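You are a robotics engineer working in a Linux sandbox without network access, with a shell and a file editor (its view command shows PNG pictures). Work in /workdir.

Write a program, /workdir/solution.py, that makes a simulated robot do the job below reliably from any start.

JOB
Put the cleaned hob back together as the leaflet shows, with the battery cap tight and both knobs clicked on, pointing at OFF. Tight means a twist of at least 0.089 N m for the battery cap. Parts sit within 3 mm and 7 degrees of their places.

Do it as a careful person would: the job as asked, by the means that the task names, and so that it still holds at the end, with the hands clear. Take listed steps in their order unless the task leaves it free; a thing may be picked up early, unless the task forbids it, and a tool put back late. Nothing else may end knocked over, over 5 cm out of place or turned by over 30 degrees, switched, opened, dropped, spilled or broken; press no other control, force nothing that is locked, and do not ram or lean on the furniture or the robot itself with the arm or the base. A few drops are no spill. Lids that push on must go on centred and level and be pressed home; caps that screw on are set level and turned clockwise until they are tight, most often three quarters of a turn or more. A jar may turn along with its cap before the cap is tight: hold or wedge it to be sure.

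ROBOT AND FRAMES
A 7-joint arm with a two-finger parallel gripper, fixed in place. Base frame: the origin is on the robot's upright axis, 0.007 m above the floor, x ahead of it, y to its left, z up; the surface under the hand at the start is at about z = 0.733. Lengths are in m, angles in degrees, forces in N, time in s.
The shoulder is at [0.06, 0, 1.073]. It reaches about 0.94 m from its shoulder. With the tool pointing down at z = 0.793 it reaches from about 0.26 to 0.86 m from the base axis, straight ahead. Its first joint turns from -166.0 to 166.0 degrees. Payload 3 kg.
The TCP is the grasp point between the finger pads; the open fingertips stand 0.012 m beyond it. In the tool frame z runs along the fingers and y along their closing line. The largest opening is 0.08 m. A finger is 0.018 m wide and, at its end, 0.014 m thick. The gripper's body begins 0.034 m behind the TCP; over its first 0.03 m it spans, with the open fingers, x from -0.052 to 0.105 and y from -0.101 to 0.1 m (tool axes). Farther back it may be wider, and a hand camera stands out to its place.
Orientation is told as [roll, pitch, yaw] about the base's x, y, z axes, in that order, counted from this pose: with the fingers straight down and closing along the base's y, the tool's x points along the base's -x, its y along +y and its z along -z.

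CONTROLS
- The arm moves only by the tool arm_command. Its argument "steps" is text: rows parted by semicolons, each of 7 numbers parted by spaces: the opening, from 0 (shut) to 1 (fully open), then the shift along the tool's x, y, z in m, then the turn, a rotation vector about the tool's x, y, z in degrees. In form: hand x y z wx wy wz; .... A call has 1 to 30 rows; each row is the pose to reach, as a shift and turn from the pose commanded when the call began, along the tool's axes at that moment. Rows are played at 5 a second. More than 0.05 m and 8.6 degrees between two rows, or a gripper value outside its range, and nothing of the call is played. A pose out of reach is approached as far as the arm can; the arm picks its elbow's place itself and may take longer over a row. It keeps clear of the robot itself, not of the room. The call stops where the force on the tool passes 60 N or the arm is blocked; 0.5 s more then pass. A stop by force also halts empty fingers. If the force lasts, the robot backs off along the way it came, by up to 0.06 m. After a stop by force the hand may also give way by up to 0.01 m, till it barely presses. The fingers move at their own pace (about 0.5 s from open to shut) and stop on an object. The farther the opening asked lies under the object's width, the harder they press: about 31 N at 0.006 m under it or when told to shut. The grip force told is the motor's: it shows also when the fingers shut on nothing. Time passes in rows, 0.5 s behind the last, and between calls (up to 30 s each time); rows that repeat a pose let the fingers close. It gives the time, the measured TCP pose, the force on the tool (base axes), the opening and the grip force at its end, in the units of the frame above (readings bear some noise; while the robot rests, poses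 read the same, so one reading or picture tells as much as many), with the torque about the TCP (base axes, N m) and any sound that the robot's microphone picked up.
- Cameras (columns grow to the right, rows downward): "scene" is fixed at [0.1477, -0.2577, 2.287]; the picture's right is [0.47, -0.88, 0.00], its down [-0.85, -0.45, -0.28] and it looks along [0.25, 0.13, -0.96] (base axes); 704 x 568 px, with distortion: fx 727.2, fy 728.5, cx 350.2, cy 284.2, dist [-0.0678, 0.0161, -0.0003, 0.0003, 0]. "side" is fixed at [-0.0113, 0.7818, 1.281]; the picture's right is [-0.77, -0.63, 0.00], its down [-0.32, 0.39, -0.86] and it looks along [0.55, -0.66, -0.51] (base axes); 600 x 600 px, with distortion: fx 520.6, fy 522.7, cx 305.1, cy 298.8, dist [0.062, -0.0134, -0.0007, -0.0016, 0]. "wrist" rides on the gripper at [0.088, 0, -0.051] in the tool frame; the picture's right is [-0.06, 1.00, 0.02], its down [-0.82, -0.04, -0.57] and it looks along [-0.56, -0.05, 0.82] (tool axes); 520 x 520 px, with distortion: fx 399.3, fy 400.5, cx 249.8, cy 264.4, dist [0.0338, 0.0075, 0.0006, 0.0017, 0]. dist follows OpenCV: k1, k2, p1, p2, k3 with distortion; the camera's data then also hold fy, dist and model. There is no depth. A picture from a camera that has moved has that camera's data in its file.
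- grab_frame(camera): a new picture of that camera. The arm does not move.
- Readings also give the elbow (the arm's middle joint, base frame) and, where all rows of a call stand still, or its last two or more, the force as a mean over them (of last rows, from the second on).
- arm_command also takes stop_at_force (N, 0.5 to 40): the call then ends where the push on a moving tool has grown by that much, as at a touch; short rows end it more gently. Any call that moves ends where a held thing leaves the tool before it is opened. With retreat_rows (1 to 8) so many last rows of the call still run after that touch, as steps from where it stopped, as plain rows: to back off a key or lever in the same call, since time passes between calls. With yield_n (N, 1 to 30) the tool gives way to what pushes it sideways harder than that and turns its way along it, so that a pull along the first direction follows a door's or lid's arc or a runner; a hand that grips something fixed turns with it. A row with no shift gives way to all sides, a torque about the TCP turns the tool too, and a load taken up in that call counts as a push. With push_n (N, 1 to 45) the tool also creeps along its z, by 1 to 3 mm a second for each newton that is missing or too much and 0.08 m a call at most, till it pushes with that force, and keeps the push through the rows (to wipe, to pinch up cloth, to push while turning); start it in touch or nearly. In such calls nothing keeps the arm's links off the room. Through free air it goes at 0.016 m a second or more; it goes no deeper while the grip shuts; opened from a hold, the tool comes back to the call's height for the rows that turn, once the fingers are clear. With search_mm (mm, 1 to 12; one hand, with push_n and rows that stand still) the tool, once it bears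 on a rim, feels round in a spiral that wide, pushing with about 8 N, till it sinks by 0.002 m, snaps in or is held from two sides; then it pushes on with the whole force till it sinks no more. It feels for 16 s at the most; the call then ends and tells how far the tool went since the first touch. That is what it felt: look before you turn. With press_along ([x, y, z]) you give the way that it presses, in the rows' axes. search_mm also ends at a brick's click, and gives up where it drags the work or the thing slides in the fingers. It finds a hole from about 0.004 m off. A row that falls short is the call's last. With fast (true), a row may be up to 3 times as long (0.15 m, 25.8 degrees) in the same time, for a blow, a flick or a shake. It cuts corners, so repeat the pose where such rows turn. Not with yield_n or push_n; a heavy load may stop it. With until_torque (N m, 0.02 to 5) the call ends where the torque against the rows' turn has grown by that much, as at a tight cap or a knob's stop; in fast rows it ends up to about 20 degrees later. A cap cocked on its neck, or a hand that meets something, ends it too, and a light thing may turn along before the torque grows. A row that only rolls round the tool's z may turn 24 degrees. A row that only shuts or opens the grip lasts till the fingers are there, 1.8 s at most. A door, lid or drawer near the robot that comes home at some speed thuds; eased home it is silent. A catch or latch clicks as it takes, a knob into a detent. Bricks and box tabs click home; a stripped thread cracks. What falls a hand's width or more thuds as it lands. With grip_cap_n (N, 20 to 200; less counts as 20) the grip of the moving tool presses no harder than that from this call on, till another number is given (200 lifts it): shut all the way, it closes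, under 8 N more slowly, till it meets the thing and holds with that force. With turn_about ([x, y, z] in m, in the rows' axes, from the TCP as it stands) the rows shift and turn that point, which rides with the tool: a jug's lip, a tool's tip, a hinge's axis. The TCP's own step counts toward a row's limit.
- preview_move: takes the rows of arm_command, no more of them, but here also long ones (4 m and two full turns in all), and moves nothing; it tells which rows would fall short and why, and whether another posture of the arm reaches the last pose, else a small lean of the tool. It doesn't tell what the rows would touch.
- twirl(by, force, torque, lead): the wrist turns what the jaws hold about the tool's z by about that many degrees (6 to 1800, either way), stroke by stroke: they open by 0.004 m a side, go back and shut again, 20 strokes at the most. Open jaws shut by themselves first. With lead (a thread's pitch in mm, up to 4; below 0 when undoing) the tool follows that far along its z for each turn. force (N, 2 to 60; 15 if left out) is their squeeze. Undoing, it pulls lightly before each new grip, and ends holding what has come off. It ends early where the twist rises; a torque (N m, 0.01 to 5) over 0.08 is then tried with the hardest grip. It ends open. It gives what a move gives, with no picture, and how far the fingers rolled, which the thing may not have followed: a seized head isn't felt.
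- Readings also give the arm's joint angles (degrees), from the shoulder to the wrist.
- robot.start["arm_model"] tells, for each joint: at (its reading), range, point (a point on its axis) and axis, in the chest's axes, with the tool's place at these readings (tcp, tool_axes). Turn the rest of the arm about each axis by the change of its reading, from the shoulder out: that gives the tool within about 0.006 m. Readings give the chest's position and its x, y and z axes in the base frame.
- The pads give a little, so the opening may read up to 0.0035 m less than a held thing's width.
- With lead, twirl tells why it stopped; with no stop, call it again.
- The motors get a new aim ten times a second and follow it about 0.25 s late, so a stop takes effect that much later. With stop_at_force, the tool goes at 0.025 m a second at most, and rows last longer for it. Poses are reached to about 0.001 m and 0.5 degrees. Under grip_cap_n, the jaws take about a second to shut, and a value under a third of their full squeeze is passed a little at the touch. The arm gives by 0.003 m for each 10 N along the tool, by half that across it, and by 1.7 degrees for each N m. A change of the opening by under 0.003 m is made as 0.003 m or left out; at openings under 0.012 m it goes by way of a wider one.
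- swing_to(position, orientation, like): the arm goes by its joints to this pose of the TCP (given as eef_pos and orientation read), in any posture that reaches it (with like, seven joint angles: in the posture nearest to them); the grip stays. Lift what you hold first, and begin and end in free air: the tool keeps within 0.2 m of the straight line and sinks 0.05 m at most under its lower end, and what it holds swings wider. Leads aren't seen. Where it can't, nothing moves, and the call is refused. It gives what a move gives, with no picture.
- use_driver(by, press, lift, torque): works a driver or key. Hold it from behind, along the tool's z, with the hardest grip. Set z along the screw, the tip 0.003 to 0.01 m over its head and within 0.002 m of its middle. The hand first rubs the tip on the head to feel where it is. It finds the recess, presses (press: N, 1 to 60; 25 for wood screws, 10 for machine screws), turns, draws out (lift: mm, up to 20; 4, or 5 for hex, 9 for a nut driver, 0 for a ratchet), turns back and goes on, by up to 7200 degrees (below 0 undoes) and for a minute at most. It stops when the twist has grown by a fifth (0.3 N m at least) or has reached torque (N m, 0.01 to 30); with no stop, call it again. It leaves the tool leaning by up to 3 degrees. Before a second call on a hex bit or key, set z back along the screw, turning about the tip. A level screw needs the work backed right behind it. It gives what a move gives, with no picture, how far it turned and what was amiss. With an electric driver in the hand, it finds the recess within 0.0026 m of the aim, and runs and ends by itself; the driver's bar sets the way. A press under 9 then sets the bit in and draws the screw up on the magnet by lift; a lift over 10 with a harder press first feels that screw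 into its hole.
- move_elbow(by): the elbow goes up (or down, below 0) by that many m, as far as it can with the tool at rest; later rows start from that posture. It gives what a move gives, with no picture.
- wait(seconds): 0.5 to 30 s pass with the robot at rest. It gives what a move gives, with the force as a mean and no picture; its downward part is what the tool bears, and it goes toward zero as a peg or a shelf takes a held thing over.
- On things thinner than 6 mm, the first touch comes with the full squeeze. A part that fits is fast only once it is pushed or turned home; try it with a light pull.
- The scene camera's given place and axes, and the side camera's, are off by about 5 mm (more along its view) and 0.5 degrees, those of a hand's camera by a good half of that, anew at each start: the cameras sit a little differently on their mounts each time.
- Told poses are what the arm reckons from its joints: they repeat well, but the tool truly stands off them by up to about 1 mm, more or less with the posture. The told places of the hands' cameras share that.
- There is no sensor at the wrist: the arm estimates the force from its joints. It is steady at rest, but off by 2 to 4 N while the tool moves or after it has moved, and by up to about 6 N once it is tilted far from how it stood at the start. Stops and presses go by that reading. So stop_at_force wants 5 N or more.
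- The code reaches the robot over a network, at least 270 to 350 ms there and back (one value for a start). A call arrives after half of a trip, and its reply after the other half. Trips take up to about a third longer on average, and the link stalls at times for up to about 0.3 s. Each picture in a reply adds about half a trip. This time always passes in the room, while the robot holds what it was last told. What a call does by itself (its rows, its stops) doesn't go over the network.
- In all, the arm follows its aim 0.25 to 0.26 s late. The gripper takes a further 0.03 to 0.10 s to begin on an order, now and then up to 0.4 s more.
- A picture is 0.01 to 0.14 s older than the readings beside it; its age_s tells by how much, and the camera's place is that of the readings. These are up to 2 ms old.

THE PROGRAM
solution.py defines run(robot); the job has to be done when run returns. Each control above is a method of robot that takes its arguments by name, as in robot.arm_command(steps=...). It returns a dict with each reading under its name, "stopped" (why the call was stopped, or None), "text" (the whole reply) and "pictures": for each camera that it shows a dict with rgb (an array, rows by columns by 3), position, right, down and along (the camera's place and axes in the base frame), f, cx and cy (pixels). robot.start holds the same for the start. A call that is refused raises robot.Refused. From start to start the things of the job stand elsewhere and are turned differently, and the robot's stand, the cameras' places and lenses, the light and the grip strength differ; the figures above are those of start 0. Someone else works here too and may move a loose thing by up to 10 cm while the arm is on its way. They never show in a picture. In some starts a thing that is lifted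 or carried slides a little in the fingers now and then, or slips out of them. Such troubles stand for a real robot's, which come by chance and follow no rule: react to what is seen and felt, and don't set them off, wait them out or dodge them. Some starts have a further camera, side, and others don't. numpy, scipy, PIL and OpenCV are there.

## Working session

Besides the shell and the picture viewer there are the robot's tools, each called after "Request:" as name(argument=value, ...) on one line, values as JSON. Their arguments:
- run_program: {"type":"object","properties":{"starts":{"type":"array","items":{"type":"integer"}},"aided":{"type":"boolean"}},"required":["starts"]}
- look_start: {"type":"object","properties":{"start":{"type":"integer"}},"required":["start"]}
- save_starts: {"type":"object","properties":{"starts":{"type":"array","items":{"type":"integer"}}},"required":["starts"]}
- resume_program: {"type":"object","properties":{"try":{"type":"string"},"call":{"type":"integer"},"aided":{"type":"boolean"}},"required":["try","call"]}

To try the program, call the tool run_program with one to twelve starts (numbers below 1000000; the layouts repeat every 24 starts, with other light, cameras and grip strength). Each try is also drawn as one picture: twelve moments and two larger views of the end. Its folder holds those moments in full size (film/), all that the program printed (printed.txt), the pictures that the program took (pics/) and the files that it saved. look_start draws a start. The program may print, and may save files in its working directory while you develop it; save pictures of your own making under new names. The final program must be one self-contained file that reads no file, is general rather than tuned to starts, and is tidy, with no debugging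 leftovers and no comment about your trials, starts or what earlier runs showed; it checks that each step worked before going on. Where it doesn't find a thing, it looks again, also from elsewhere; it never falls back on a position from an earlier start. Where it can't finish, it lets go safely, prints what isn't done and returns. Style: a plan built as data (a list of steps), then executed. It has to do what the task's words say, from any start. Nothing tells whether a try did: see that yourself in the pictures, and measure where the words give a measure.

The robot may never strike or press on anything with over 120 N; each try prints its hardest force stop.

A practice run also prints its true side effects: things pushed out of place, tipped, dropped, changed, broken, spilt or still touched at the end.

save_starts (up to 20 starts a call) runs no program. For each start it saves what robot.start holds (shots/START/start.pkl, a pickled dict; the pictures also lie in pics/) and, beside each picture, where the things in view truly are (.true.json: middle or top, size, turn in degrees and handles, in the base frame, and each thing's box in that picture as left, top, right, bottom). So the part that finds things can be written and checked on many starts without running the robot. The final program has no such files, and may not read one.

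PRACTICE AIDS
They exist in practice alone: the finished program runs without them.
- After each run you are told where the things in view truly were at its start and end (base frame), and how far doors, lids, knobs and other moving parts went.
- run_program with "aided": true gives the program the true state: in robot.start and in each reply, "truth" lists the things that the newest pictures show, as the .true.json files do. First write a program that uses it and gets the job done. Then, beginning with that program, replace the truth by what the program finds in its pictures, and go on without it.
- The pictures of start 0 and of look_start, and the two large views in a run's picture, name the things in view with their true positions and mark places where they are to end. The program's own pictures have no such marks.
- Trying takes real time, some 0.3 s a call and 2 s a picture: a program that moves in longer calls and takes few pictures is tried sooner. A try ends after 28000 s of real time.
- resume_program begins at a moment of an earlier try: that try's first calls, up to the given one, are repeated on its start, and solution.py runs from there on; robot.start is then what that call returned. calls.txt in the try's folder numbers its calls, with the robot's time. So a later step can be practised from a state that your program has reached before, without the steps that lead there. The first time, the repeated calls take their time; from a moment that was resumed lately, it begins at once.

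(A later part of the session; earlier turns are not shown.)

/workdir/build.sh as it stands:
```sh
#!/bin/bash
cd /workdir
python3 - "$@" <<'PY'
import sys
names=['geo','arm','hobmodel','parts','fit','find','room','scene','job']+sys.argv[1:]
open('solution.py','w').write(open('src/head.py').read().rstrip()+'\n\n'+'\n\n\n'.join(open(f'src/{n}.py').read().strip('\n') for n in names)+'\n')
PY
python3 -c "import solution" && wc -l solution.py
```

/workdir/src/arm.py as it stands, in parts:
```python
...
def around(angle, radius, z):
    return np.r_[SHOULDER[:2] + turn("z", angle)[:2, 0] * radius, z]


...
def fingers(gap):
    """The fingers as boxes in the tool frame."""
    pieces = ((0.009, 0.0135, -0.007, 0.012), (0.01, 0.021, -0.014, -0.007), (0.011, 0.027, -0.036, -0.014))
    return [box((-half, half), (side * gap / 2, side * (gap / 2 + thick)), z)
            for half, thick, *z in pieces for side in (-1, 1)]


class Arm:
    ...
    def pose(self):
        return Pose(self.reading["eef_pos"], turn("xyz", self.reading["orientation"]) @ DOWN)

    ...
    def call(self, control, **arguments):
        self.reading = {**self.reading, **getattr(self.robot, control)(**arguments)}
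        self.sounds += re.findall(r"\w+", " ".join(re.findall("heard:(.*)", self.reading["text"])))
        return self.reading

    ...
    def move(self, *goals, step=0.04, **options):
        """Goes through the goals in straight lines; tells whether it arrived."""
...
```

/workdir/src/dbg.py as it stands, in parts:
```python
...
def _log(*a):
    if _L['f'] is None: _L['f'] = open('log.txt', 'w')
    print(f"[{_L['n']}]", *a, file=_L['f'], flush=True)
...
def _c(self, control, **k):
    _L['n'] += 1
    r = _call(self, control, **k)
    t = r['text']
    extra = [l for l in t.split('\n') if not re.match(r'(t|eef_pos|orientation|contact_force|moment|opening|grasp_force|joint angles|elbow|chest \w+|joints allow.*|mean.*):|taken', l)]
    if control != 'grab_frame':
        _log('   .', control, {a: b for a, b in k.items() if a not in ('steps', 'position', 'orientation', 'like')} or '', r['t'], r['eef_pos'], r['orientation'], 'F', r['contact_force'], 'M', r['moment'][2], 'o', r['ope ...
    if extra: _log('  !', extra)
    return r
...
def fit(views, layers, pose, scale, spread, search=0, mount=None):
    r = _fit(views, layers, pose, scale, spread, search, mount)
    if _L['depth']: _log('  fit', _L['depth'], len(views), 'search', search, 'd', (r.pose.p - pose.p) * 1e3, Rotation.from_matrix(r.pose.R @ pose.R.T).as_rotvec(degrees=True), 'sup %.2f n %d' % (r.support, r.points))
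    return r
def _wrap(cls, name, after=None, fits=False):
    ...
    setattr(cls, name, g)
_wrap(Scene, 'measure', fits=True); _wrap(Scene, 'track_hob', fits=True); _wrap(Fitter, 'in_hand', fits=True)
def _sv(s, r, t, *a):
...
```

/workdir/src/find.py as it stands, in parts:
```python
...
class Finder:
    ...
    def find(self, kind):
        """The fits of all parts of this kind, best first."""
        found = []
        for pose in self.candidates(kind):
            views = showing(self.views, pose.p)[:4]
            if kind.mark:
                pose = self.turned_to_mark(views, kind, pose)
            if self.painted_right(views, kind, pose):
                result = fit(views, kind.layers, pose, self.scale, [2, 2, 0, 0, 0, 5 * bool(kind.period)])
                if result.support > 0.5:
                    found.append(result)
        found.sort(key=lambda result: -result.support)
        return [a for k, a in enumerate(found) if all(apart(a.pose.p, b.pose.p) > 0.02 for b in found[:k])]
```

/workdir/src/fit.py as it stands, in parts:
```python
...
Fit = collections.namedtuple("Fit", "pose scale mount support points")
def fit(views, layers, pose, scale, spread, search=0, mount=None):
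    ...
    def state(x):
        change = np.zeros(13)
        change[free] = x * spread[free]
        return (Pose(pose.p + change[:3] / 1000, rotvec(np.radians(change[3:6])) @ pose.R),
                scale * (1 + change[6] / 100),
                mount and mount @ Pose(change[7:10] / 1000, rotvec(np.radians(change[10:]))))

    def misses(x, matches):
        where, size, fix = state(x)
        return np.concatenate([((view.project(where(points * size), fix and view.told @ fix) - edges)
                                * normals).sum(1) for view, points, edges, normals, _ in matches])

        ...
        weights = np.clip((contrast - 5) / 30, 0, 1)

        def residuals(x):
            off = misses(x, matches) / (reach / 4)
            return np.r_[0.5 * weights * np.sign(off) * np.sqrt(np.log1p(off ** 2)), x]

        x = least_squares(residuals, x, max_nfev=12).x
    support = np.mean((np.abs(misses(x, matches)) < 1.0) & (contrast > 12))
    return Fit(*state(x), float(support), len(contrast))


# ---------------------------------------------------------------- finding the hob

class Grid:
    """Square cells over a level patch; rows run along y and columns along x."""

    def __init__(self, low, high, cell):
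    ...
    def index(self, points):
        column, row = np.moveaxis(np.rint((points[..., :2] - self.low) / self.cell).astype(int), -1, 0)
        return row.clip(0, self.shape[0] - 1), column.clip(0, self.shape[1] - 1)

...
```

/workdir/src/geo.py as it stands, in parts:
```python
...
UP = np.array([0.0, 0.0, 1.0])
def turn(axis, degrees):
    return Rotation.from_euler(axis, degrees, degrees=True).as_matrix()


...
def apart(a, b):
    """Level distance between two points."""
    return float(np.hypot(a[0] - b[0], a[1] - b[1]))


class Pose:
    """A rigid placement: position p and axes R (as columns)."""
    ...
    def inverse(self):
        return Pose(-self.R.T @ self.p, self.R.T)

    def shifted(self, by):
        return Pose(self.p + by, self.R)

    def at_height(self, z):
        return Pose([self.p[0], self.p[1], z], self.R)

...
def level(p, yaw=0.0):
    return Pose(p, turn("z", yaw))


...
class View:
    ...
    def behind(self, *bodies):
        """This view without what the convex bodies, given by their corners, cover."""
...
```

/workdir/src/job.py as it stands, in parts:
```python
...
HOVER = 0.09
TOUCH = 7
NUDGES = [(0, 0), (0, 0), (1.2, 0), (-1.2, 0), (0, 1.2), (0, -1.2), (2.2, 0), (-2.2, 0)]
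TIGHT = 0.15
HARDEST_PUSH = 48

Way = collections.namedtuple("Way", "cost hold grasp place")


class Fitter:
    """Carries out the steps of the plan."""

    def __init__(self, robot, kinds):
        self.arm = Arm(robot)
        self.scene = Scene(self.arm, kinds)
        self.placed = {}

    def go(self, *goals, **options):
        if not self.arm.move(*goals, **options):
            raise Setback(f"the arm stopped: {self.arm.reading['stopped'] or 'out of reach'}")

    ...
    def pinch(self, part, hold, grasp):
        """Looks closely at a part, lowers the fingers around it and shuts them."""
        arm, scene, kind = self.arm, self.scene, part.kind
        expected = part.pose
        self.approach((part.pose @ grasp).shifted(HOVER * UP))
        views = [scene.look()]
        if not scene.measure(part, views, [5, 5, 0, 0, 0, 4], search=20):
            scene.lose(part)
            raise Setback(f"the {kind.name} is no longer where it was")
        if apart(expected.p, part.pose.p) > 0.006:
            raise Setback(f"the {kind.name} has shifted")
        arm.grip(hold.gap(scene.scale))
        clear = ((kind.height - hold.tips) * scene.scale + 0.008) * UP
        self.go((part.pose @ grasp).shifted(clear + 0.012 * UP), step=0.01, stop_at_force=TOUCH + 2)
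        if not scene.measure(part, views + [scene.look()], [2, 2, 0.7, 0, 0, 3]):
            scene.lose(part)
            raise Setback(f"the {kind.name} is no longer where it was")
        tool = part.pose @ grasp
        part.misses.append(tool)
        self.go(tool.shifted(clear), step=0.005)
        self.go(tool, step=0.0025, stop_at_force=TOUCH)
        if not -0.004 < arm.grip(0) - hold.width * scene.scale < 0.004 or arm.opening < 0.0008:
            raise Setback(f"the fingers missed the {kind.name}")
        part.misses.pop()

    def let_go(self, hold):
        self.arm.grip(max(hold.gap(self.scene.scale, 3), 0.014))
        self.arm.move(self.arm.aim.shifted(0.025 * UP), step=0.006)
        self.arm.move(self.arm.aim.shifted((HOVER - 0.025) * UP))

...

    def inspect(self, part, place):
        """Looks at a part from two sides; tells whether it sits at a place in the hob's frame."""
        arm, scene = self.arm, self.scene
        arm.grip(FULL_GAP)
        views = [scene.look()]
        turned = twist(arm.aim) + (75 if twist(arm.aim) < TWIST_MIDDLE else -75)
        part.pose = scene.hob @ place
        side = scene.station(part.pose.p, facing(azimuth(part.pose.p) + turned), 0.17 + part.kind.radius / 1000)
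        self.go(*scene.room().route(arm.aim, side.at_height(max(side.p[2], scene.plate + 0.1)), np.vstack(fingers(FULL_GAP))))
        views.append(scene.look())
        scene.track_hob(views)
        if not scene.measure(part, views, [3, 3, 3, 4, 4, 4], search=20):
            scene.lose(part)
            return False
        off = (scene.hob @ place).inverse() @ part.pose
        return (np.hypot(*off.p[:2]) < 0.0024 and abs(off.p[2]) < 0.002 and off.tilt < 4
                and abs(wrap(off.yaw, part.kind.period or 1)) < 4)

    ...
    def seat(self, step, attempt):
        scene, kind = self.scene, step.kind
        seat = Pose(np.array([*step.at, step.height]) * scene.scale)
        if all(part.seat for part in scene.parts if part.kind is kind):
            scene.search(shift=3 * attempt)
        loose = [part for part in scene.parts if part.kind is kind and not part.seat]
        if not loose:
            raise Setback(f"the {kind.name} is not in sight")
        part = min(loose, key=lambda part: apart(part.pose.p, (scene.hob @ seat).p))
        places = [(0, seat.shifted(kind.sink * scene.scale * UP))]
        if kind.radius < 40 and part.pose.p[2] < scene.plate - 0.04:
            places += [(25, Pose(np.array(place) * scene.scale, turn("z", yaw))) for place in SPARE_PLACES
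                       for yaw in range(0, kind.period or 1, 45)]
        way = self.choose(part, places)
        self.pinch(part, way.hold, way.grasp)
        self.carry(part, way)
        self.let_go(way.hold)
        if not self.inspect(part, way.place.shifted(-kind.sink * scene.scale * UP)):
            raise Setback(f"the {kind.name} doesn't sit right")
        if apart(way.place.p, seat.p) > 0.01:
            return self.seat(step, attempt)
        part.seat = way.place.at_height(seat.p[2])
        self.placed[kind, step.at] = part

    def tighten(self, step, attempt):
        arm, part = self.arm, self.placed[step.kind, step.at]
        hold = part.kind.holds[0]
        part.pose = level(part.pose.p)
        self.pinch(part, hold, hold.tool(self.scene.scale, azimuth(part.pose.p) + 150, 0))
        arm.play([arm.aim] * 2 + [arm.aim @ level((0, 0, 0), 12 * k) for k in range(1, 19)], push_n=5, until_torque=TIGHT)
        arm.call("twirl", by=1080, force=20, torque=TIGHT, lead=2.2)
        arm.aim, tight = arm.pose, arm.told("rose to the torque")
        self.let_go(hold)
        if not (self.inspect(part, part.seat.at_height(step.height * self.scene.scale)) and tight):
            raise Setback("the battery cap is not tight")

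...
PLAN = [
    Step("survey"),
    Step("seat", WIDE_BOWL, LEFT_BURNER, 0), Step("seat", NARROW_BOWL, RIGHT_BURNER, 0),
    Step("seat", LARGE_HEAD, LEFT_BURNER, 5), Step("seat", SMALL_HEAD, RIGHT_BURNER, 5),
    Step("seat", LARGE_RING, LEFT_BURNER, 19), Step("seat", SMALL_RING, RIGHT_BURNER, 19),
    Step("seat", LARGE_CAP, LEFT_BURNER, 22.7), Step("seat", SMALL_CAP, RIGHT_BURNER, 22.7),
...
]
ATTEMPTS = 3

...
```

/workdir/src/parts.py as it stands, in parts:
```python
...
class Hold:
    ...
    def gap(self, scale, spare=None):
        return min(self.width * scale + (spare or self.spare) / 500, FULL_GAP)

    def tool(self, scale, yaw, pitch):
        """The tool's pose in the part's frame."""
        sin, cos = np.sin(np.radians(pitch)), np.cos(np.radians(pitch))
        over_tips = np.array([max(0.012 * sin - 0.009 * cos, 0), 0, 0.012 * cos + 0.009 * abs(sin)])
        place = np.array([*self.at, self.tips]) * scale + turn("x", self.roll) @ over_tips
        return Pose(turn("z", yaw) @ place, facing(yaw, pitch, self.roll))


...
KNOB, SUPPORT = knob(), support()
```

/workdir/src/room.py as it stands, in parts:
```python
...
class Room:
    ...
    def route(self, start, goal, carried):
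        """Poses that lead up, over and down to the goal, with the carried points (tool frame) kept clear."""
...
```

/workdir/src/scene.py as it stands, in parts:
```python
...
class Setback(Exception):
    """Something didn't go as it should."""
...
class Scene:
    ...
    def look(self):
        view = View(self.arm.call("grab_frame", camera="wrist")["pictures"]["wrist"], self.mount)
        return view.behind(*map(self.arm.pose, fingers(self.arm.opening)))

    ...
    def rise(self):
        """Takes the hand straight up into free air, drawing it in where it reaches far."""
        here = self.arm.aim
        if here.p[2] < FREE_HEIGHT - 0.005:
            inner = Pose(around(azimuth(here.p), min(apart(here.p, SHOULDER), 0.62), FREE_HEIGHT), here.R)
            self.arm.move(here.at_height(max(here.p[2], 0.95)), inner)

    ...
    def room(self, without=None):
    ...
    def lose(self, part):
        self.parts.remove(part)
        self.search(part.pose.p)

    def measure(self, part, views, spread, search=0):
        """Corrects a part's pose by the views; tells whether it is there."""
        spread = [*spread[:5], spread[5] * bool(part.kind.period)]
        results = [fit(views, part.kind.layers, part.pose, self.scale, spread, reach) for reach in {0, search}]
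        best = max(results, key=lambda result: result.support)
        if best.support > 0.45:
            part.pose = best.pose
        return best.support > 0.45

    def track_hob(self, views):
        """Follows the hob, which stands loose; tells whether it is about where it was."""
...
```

```bash
cd /workdir && python3 - <<'E'
p='src/fit.py'; s=open(p).read()
s=s.replace('''    return Fit(*state(x), float(support), len(contrast))
''','''    return Fit(*state(x), float(support), len(contrast))


def best_fit(views, layers, pose, scale, spread, search):
    """The better of a fit from the pose itself and one that first searches so many pixels around."""
    return max((fit(views, layers, pose, scale, spread, reach) for reach in {0, search}),
               key=lambda result: result.support)
''')
open(p,'w').write(s)
p='src/find.py'; s=open(p).read()
s=s.replace('''result = fit(views, kind.layers, pose, self.scale, [2, 2, 0, 0, 0, 5 * bool(kind.period)])
                if result.support > 0.5:''','''result = best_fit(views, kind.layers, pose, self.scale, [2, 2, 0, 0, 0, 5 * bool(kind.period)], 6)
                if result.support > 0.56:''')
open(p,'w').write(s)
p='src/scene.py'; s=open(p).read()
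s=s.replace('''        results = [fit(views, part.kind.layers, part.pose, self.scale, spread, reach) for reach in {0, search}]
        best = max(results, key=lambda result: result.support)
''','''        best = best_fit(views, part.kind.layers, part.pose, self.scale, spread, search)
''')
open(p,'w').write(s)

p='src/job.py'; s=open(p).read()
a=s.index('    def let_go('); b=s.index('    def inspect(')
s=s[:a]+'''    def let_go(self):
        arm, grip, self.grip = self.arm, self.grip, None
        arm.grip(max(grip.hold.gap(self.scene.scale, 3), 0.014))
        arm.move(arm.aim.shifted(0.025 * UP), step=0.006)
        arm.move(arm.aim.shifted((HOVER - 0.025) * UP))

    def check_grip(self):
        """Looks at how the part lies in the fingers; gives the view of what lies around it."""
        grip, view = self.grip, self.scene.look()
        if not grip.holding(self.arm.opening):
            raise Setback(f"the {grip.kind.name} has slipped out of the fingers")
        from_tool = copy.copy(view)
        from_tool.pose = self.scene.camera @ self.scene.mount
        grip.follow(from_tool)
        return view if grip.kind is SUPPORT else view.behind(self.arm.pose(grip.hull()))

    def bring_over(self, place):
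        """Carries the part to over a place in the base frame."""
        arm, grip = self.arm, self.grip
        self.go(arm.aim.shifted(0.02 * UP), step=0.007)
        over = grip.tool_for(place).shifted((grip.entry + 0.035) * UP)
        carried = np.vstack([grip.hull(), *fingers(arm.opening)])
        self.go(*self.scene.room(grip.part).route(arm.aim, over, carried), step=0.025)

    def lower(self, goal):
        """Lowers the part till it touches; tells whether the tool got to the goal."""
        self.go(goal.shifted(self.grip.entry * UP), step=0.01)
        self.arm.move(goal, step=0.0025, stop_at_force=TOUCH)
        return self.arm.pose.p[2] - goal.p[2] < 0.0028

    def carry(self, place):
        """Takes the part to a place in the hob's frame and feels it into its seat."""
        scene = self.scene
        self.bring_over(scene.hob @ place)
        for nudge in NUDGES:
            if not scene.track_hob([self.check_grip()]):
                raise Setback("the hob has moved")
            goal = self.grip.tool_for(scene.hob @ place)
            goal = goal.shifted(turn("z", goal.yaw) @ [*nudge, 0] / 1000)
            if self.lower(goal):
                return
            self.go(goal.shifted((self.grip.entry + 0.035) * UP), step=0.01)
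        raise Setback(f"the {self.grip.kind.name} doesn't go into its seat")

    def recover(self):
        """After a setback: sets down what is still held, or looks for what has dropped."""
        arm, grip = self.arm, self.grip
        if grip and grip.holding(arm.call("wait", seconds=1)["opening"]):
            try:
                self.bring_over(grip.part.pose)
                self.check_grip()
                self.lower(grip.tool_for(grip.part.pose))
            except Setback:
                if grip.holding(arm.opening):
                    arm.move(arm.aim.at_height(self.scene.table), step=0.0025, stop_at_force=TOUCH)
        if grip:
            dropped = not grip.holding(arm.opening)
            self.let_go()
            if dropped:
                grip.part.pose = level(arm.pose.p)
                self.scene.lose(grip.part)
        else:
            arm.grip(arm.opening + 0.008)
            arm.move(arm.aim.shifted(0.05 * UP), step=0.01)

'''+s[b:]
s=s.replace('''class Fitter:''','''class Grip:
    """A part in the fingers; held is its pose in the tool frame."""

    def __init__(self, part, hold, tool, scale):
        self.part, self.kind, self.hold, self.scale = part, part.kind, hold, scale
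        self.entry = self.kind.entry * scale + 0.003
        self.held = tool.inverse() @ part.pose
        self.upright = self.held.R[:, 2]
        self.held = self.swivelled(turn("x", self.kind.droop * np.sign(self.held.p[1])))

    def swivelled(self, by):
        return PADS @ Pose(R=by) @ PADS.inverse() @ self.held

    def holding(self, opening):
        return opening > 0.0008 and abs(opening - self.hold.width * self.scale) < 0.0045

    def hull(self):
        return self.held(self.kind.hull * self.scale)

    def follow(self, view):
        """Corrects held by a view; a slide or a tilt is believed only where it fits clearly better."""
        kind = self.kind
        if kind.droop:
            guesses = [(0, [4, 1, 4, 4, 6], 30)]
        else:
            guesses = [(0, [0.5, 0.7, 0.5], 0), (0.1, [4, 0.7, 4], 30), (0.2, [4, 0.7, 4, 0, 8], 30)]
        fits = [(doubt, best_fit([view], kind.layers, self.held, self.scale, *how)) for doubt, *how in guesses]
        _, found = max(fits, key=lambda pair: pair[1].support - pair[0])
        if found.support > 0.45:
            self.held = found.pose

    def tool_for(self, place):
        """The tool pose that has the part rest at a place, where its sag is taken up."""
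        sag = Rotation.align_vectors(self.upright, self.held.R[:, 2])[0].as_matrix()
        return place @ (self.swivelled(sag) if self.kind.droop else self.held).inverse()


class Fitter:''')
s=s.replace("HARDEST_PUSH = 48\n","HARDEST_PUSH = 48\nPADS = Pose((0, 0, 0.008))\n")
s=s.replace("        self.placed = {}\n","        self.grip = None\n        self.stacks = collections.defaultdict(list)\n")
s=s.replace('''        if not -0.004 < arm.grip(0) - hold.width * scene.scale < 0.004 or arm.opening < 0.0008:
            raise Setback(f"the fingers missed the {kind.name}")
        part.misses.pop()
''','''        grip = Grip(part, hold, arm.pose, scene.scale)
        if not grip.holding(arm.grip(0)):
            arm.grip(hold.gap(scene.scale))
            raise Setback(f"the fingers missed the {kind.name}")
        part.misses.pop()
        self.grip = grip
''')
s=s.replace('''        self.carry(part, way)
        self.let_go(way.hold)
''','''        self.carry(way.place)
        self.let_go()
''').replace("self.let_go(hold)","self.let_go()")
s=s.replace('''        places = [(0, seat.shifted(kind.sink * scene.scale * UP))]
''','''        astray = (self.stacks[step.at][-1].seat.p - seat.p) * [1, 1, 0] if kind.nests else 0
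        places = [(0, seat.shifted(0.7 * astray + kind.sink * scene.scale * UP))]
''')
s=s.replace('''        if not self.inspect(part, way.place.shifted(-kind.sink * scene.scale * UP)):
            raise Setback(f"the {kind.name} doesn't sit right")
        if apart(way.place.p, seat.p) > 0.01:
            return self.seat(step, attempt)
        part.seat = way.place.at_height(seat.p[2])
        self.placed[kind, step.at] = part
''','''        if apart(way.place.p, seat.p) > 0.01:
            self.inspect(part, way.place)
            return self.seat(step, attempt)
        if not self.inspect(part, Pose(seat.p, way.place.R)):
            raise Setback(f"the {kind.name} doesn't sit right")
        part.seat = Pose(scene.hob.inverse()(part.pose.p), way.place.R).at_height(seat.p[2])
        self.stacks[step.at].append(part)
''').replace("self.placed[step.kind, step.at]","self.stacks[step.at][-1]")
s=s.replace('LEFT_BURNER, 5)','LEFT_BURNER, 5.5)').replace('RIGHT_BURNER, 5)','RIGHT_BURNER, 5.5)').replace('BURNER, 19)','BURNER, 19.5)').replace('22.7','23')
s=s[:s.index('ATTEMPTS = 3')]+'''ATTEMPTS = 5


def carry_out(fitter, step):
    """Tries a step until it has worked; tells whether it has."""
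    for attempt in range(ATTEMPTS):
        try:
            getattr(fitter, step.action)(step, attempt)
            return True
        except Setback as setback:
            print(f"Setback: {setback}.")
            fitter.recover()
    return False


def run(robot):
    fitter = Fitter(robot, [step.kind for step in PLAN if step.action == "seat"])
    undone = list(itertools.dropwhile(lambda step: carry_out(fitter, step), PLAN))
    fitter.scene.rise()
    if undone:
        print("Not done:", ", ".join(f"{step.action} the {step.kind.name}" for step in undone if step.kind))
    else:
        print("The hob is back together.")
'''
open(p,'w').write(s)
p='src/dbg.py'; s=open(p).read()
s=s.replace("_wrap(Scene, 'measure', fits=True); _wrap(Scene, 'track_hob', fits=True); _wrap(Fitter, 'in_hand', fits=True)","""_wrap(Scene, 'measure', fits=True); _wrap(Scene, 'track_hob', fits=True); _wrap(Grip, 'follow', fits=True)
_fo = Grip.follow
def _f2(self, view):
    h = self.held; r = _fo(self, view)
    _log('HELD', self.kind.name, (self.held.p - h.p) * 1e3, Rotation.from_matrix(self.held.R @ h.R.T).as_rotvec(degrees=True)); return r
Grip.follow = _f2""")
s=s.replace("if extra: _log('  !', extra)","if extra: _log('  !', [e[:70] for e in extra])")
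open(p,'w').write(s)
E
./build.sh dbg
cat > lg.sh <<'E'
#!/bin/bash
# lg.sh runprefix [pattern]
for d in /workdir/runs/$1*; do echo "== $d"; grep -E "${2:-SURVEY|WAY|HELD|INSPECT|SETBACK|SEARCH|!}" $d/log.txt | cut -c1-${W:-140}; done
E
chmod +x lg.sh
```

```text
1391 solution.py
```

Request:
run_program(starts=[120,121])

```text
start 120: the program ran to its end; ended at 1091 s after 567 calls; force stops 1, the hardest at 60 N; side effects: none; picture: runs/016_start120/film.png
truly, at the start (base frame, m): demonstration hob middle [0.466, -0.042, 0.779], turned -80.0 degrees; wide-holed drip bowl middle [0.595, 0.273, 0.74], turned -55.0 degrees; large burner head middle [0.803, 0.366, 0.742], turned 24.0 degrees; large flame ring middle [0.594, 0.41, 0.739], turned 96.0 degrees; large burner cap middle [0.667, -0.604, 0.74], turned 71.0 degrees; pan support middle [0.364, 0.266, 0.761], turned -87.0 degrees; narrow-holed drip bowl middle [0.594, -0.41, 0.74], turned -70.0 degrees; small burner head middle [0.758, -0.34, 0.742], turned 58.0 degrees; small flame ring middle [0.708, 0.136, 0.739], turned 131.0 degrees; small burner cap middle [0.761, -0.406, 0.74], turned -43.0 degrees; pan support middle [0.392, -0.379, 0.761], turned -87.0 degrees; spark battery middle [0.375, -0.53, 0.757], turned 95.0 degrees; gas knob middle [0.308, 0.47, 0.746], turned -35.0 degrees; gas knob middle [0.495, 0.45, 0.746], turned -23.0 degrees; battery cap middle [0.489, -0.537, 0.745], turned 7.0 degrees
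truly, at the end (base frame, m): demonstration hob middle [0.466, -0.042, 0.779], turned -80.0 degrees; wide-holed drip bowl middle [0.486, 0.062, 0.806], turned -77.0 degrees; large burner head middle [0.485, 0.062, 0.814], turned -80.0 degrees; large flame ring middle [0.485, 0.062, 0.824], turned 46.0 degrees; large burner cap middle [0.485, 0.062, 0.831], turned 6.0 degrees; pan support middle [0.364, 0.266, 0.761], turned -87.0 degrees; narrow-holed drip bowl middle [0.519, -0.133, 0.806], turned -49.0 degrees; small burner head middle [0.52, -0.133, 0.814], turned -80.0 degrees; small flame ring middle [0.52, -0.134, 0.824], turned 95.0 degrees; small burner cap middle [0.52, -0.134, 0.831], turned -4.0 degrees; pan support middle [0.392, -0.379, 0.761], turned -87.0 degrees; spark battery middle [0.365, -0.059, 0.795], turned 155.0 degrees; gas knob middle [0.348, 0.038, 0.813], turned -80.0 degrees; gas knob middle [0.382, -0.157, 0.813], turned -87.0 degrees; battery cap middle [0.365, -0.059, 0.812], turned 79.0 degrees
Setback: the small burner cap doesn't sit right.
Setback: the knob has not clicked on.
Setback: the knob has not clicked on.
Setback: the knob has not clicked on.
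Setback: the knob has not clicked on.
Setback: the knob has not clicked on.
Not done: press the knob, seat the pan support, seat the pan support

start 121: the program ran to its end; ended at 950 s after 525 calls; force stops 0; side effects: none; picture: runs/016_start121/film.png
truly, at the start (base frame, m): demonstration hob middle [0.436, 0.126, 0.793], turned -88.0 degrees; wide-holed drip bowl middle [0.552, 0.489, 0.751], turned -78.0 degrees; large burner head middle [0.736, 0.436, 0.753], turned 34.0 degrees; large flame ring middle [0.746, -0.208, 0.75], turned -12.0 degrees; large burner cap middle [0.73, -0.342, 0.751], turned -66.0 degrees; pan support middle [0.342, 0.459, 0.774], turned -84.0 degrees; narrow-holed drip bowl middle [0.615, -0.2, 0.751], turned -81.0 degrees; small burner head middle [0.483, 0.598, 0.753], turned 172.0 degrees; small flame ring middle [0.626, -0.37, 0.75], turned 128.0 degrees; small burner cap middle [0.697, 0.579, 0.751], turned 97.0 degrees; pan support middle [0.387, -0.246, 0.774], turned -81.0 degrees; spark battery middle [0.48, -0.389, 0.769], turned 16.0 degrees; gas knob middle [0.364, 0.633, 0.757], turned 97.0 degrees; gas knob middle [0.829, -0.237, 0.757], turned -129.0 degrees; battery cap middle [0.597, 0.673, 0.756], turned -137.0 degrees; hob leaflet middle [0.841, 0.108, 0.881], turned -88.0 degrees
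truly, at the end (base frame, m): demonstration hob middle [0.436, 0.126, 0.793], turned -88.0 degrees; wide-holed drip bowl middle [0.474, 0.235, 0.822], turned 5.0 degrees; large burner head middle [0.473, 0.235, 0.831], turned -88.0 degrees; large flame ring middle [0.473, 0.235, 0.841], turned 5.0 degrees; large burner cap middle [0.474, 0.236, 0.849], turned 26.0 degrees; pan support middle [0.342, 0.459, 0.774], turned -84.0 degrees; narrow-holed drip bowl middle [0.48, 0.02, 0.822], turned -55.0 degrees; small burner head middle [0.48, 0.021, 0.831], turned -88.0 degrees; small flame ring middle [0.48, 0.021, 0.841], turned 101.0 degrees; small burner cap middle [0.479, 0.021, 0.849], turned -73.0 degrees; pan support middle [0.387, -0.246, 0.774], turned -81.0 degrees; spark battery middle [0.48, -0.389, 0.769], turned 16.0 degrees; gas knob middle [0.364, 0.633, 0.757], turned 97.0 degrees; gas knob middle [0.829, -0.237, 0.757], turned -129.0 degrees; battery cap middle [0.597, 0.673, 0.756], turned -137.0 degrees
Setback: the small burner head is no longer where it was.
Setback: the arm stopped: stopped in row 4: the held thing left the tool; the commanded pose is now the measured one.
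Setback: the arm stopped: stopped in row 17: the held thing left the tool; the commanded pose is now the measured one.
Setback: the arm stopped: stopped in row 22: the held thing left the tool; the commanded pose is now the measured one.
Setback: the arm stopped: stopped in row 6: the held thing left the tool; the commanded pose is now the measured one.
Setback: the arm stopped: stopped in row 4: the held thing left the tool; the commanded pose is now the measured one.
Setback: the small burner cap is not in sight.
Setback: the small burner cap is not in sight.
Setback: the small burner cap is not in sight.
Setback: the small burner cap is not in sight.
Not done: seat the small burner cap, seat the battery, seat the battery cap, tighten the battery cap, seat the knob, press the knob, seat the knob, press the knob, seat the pan support, seat the pan support
```

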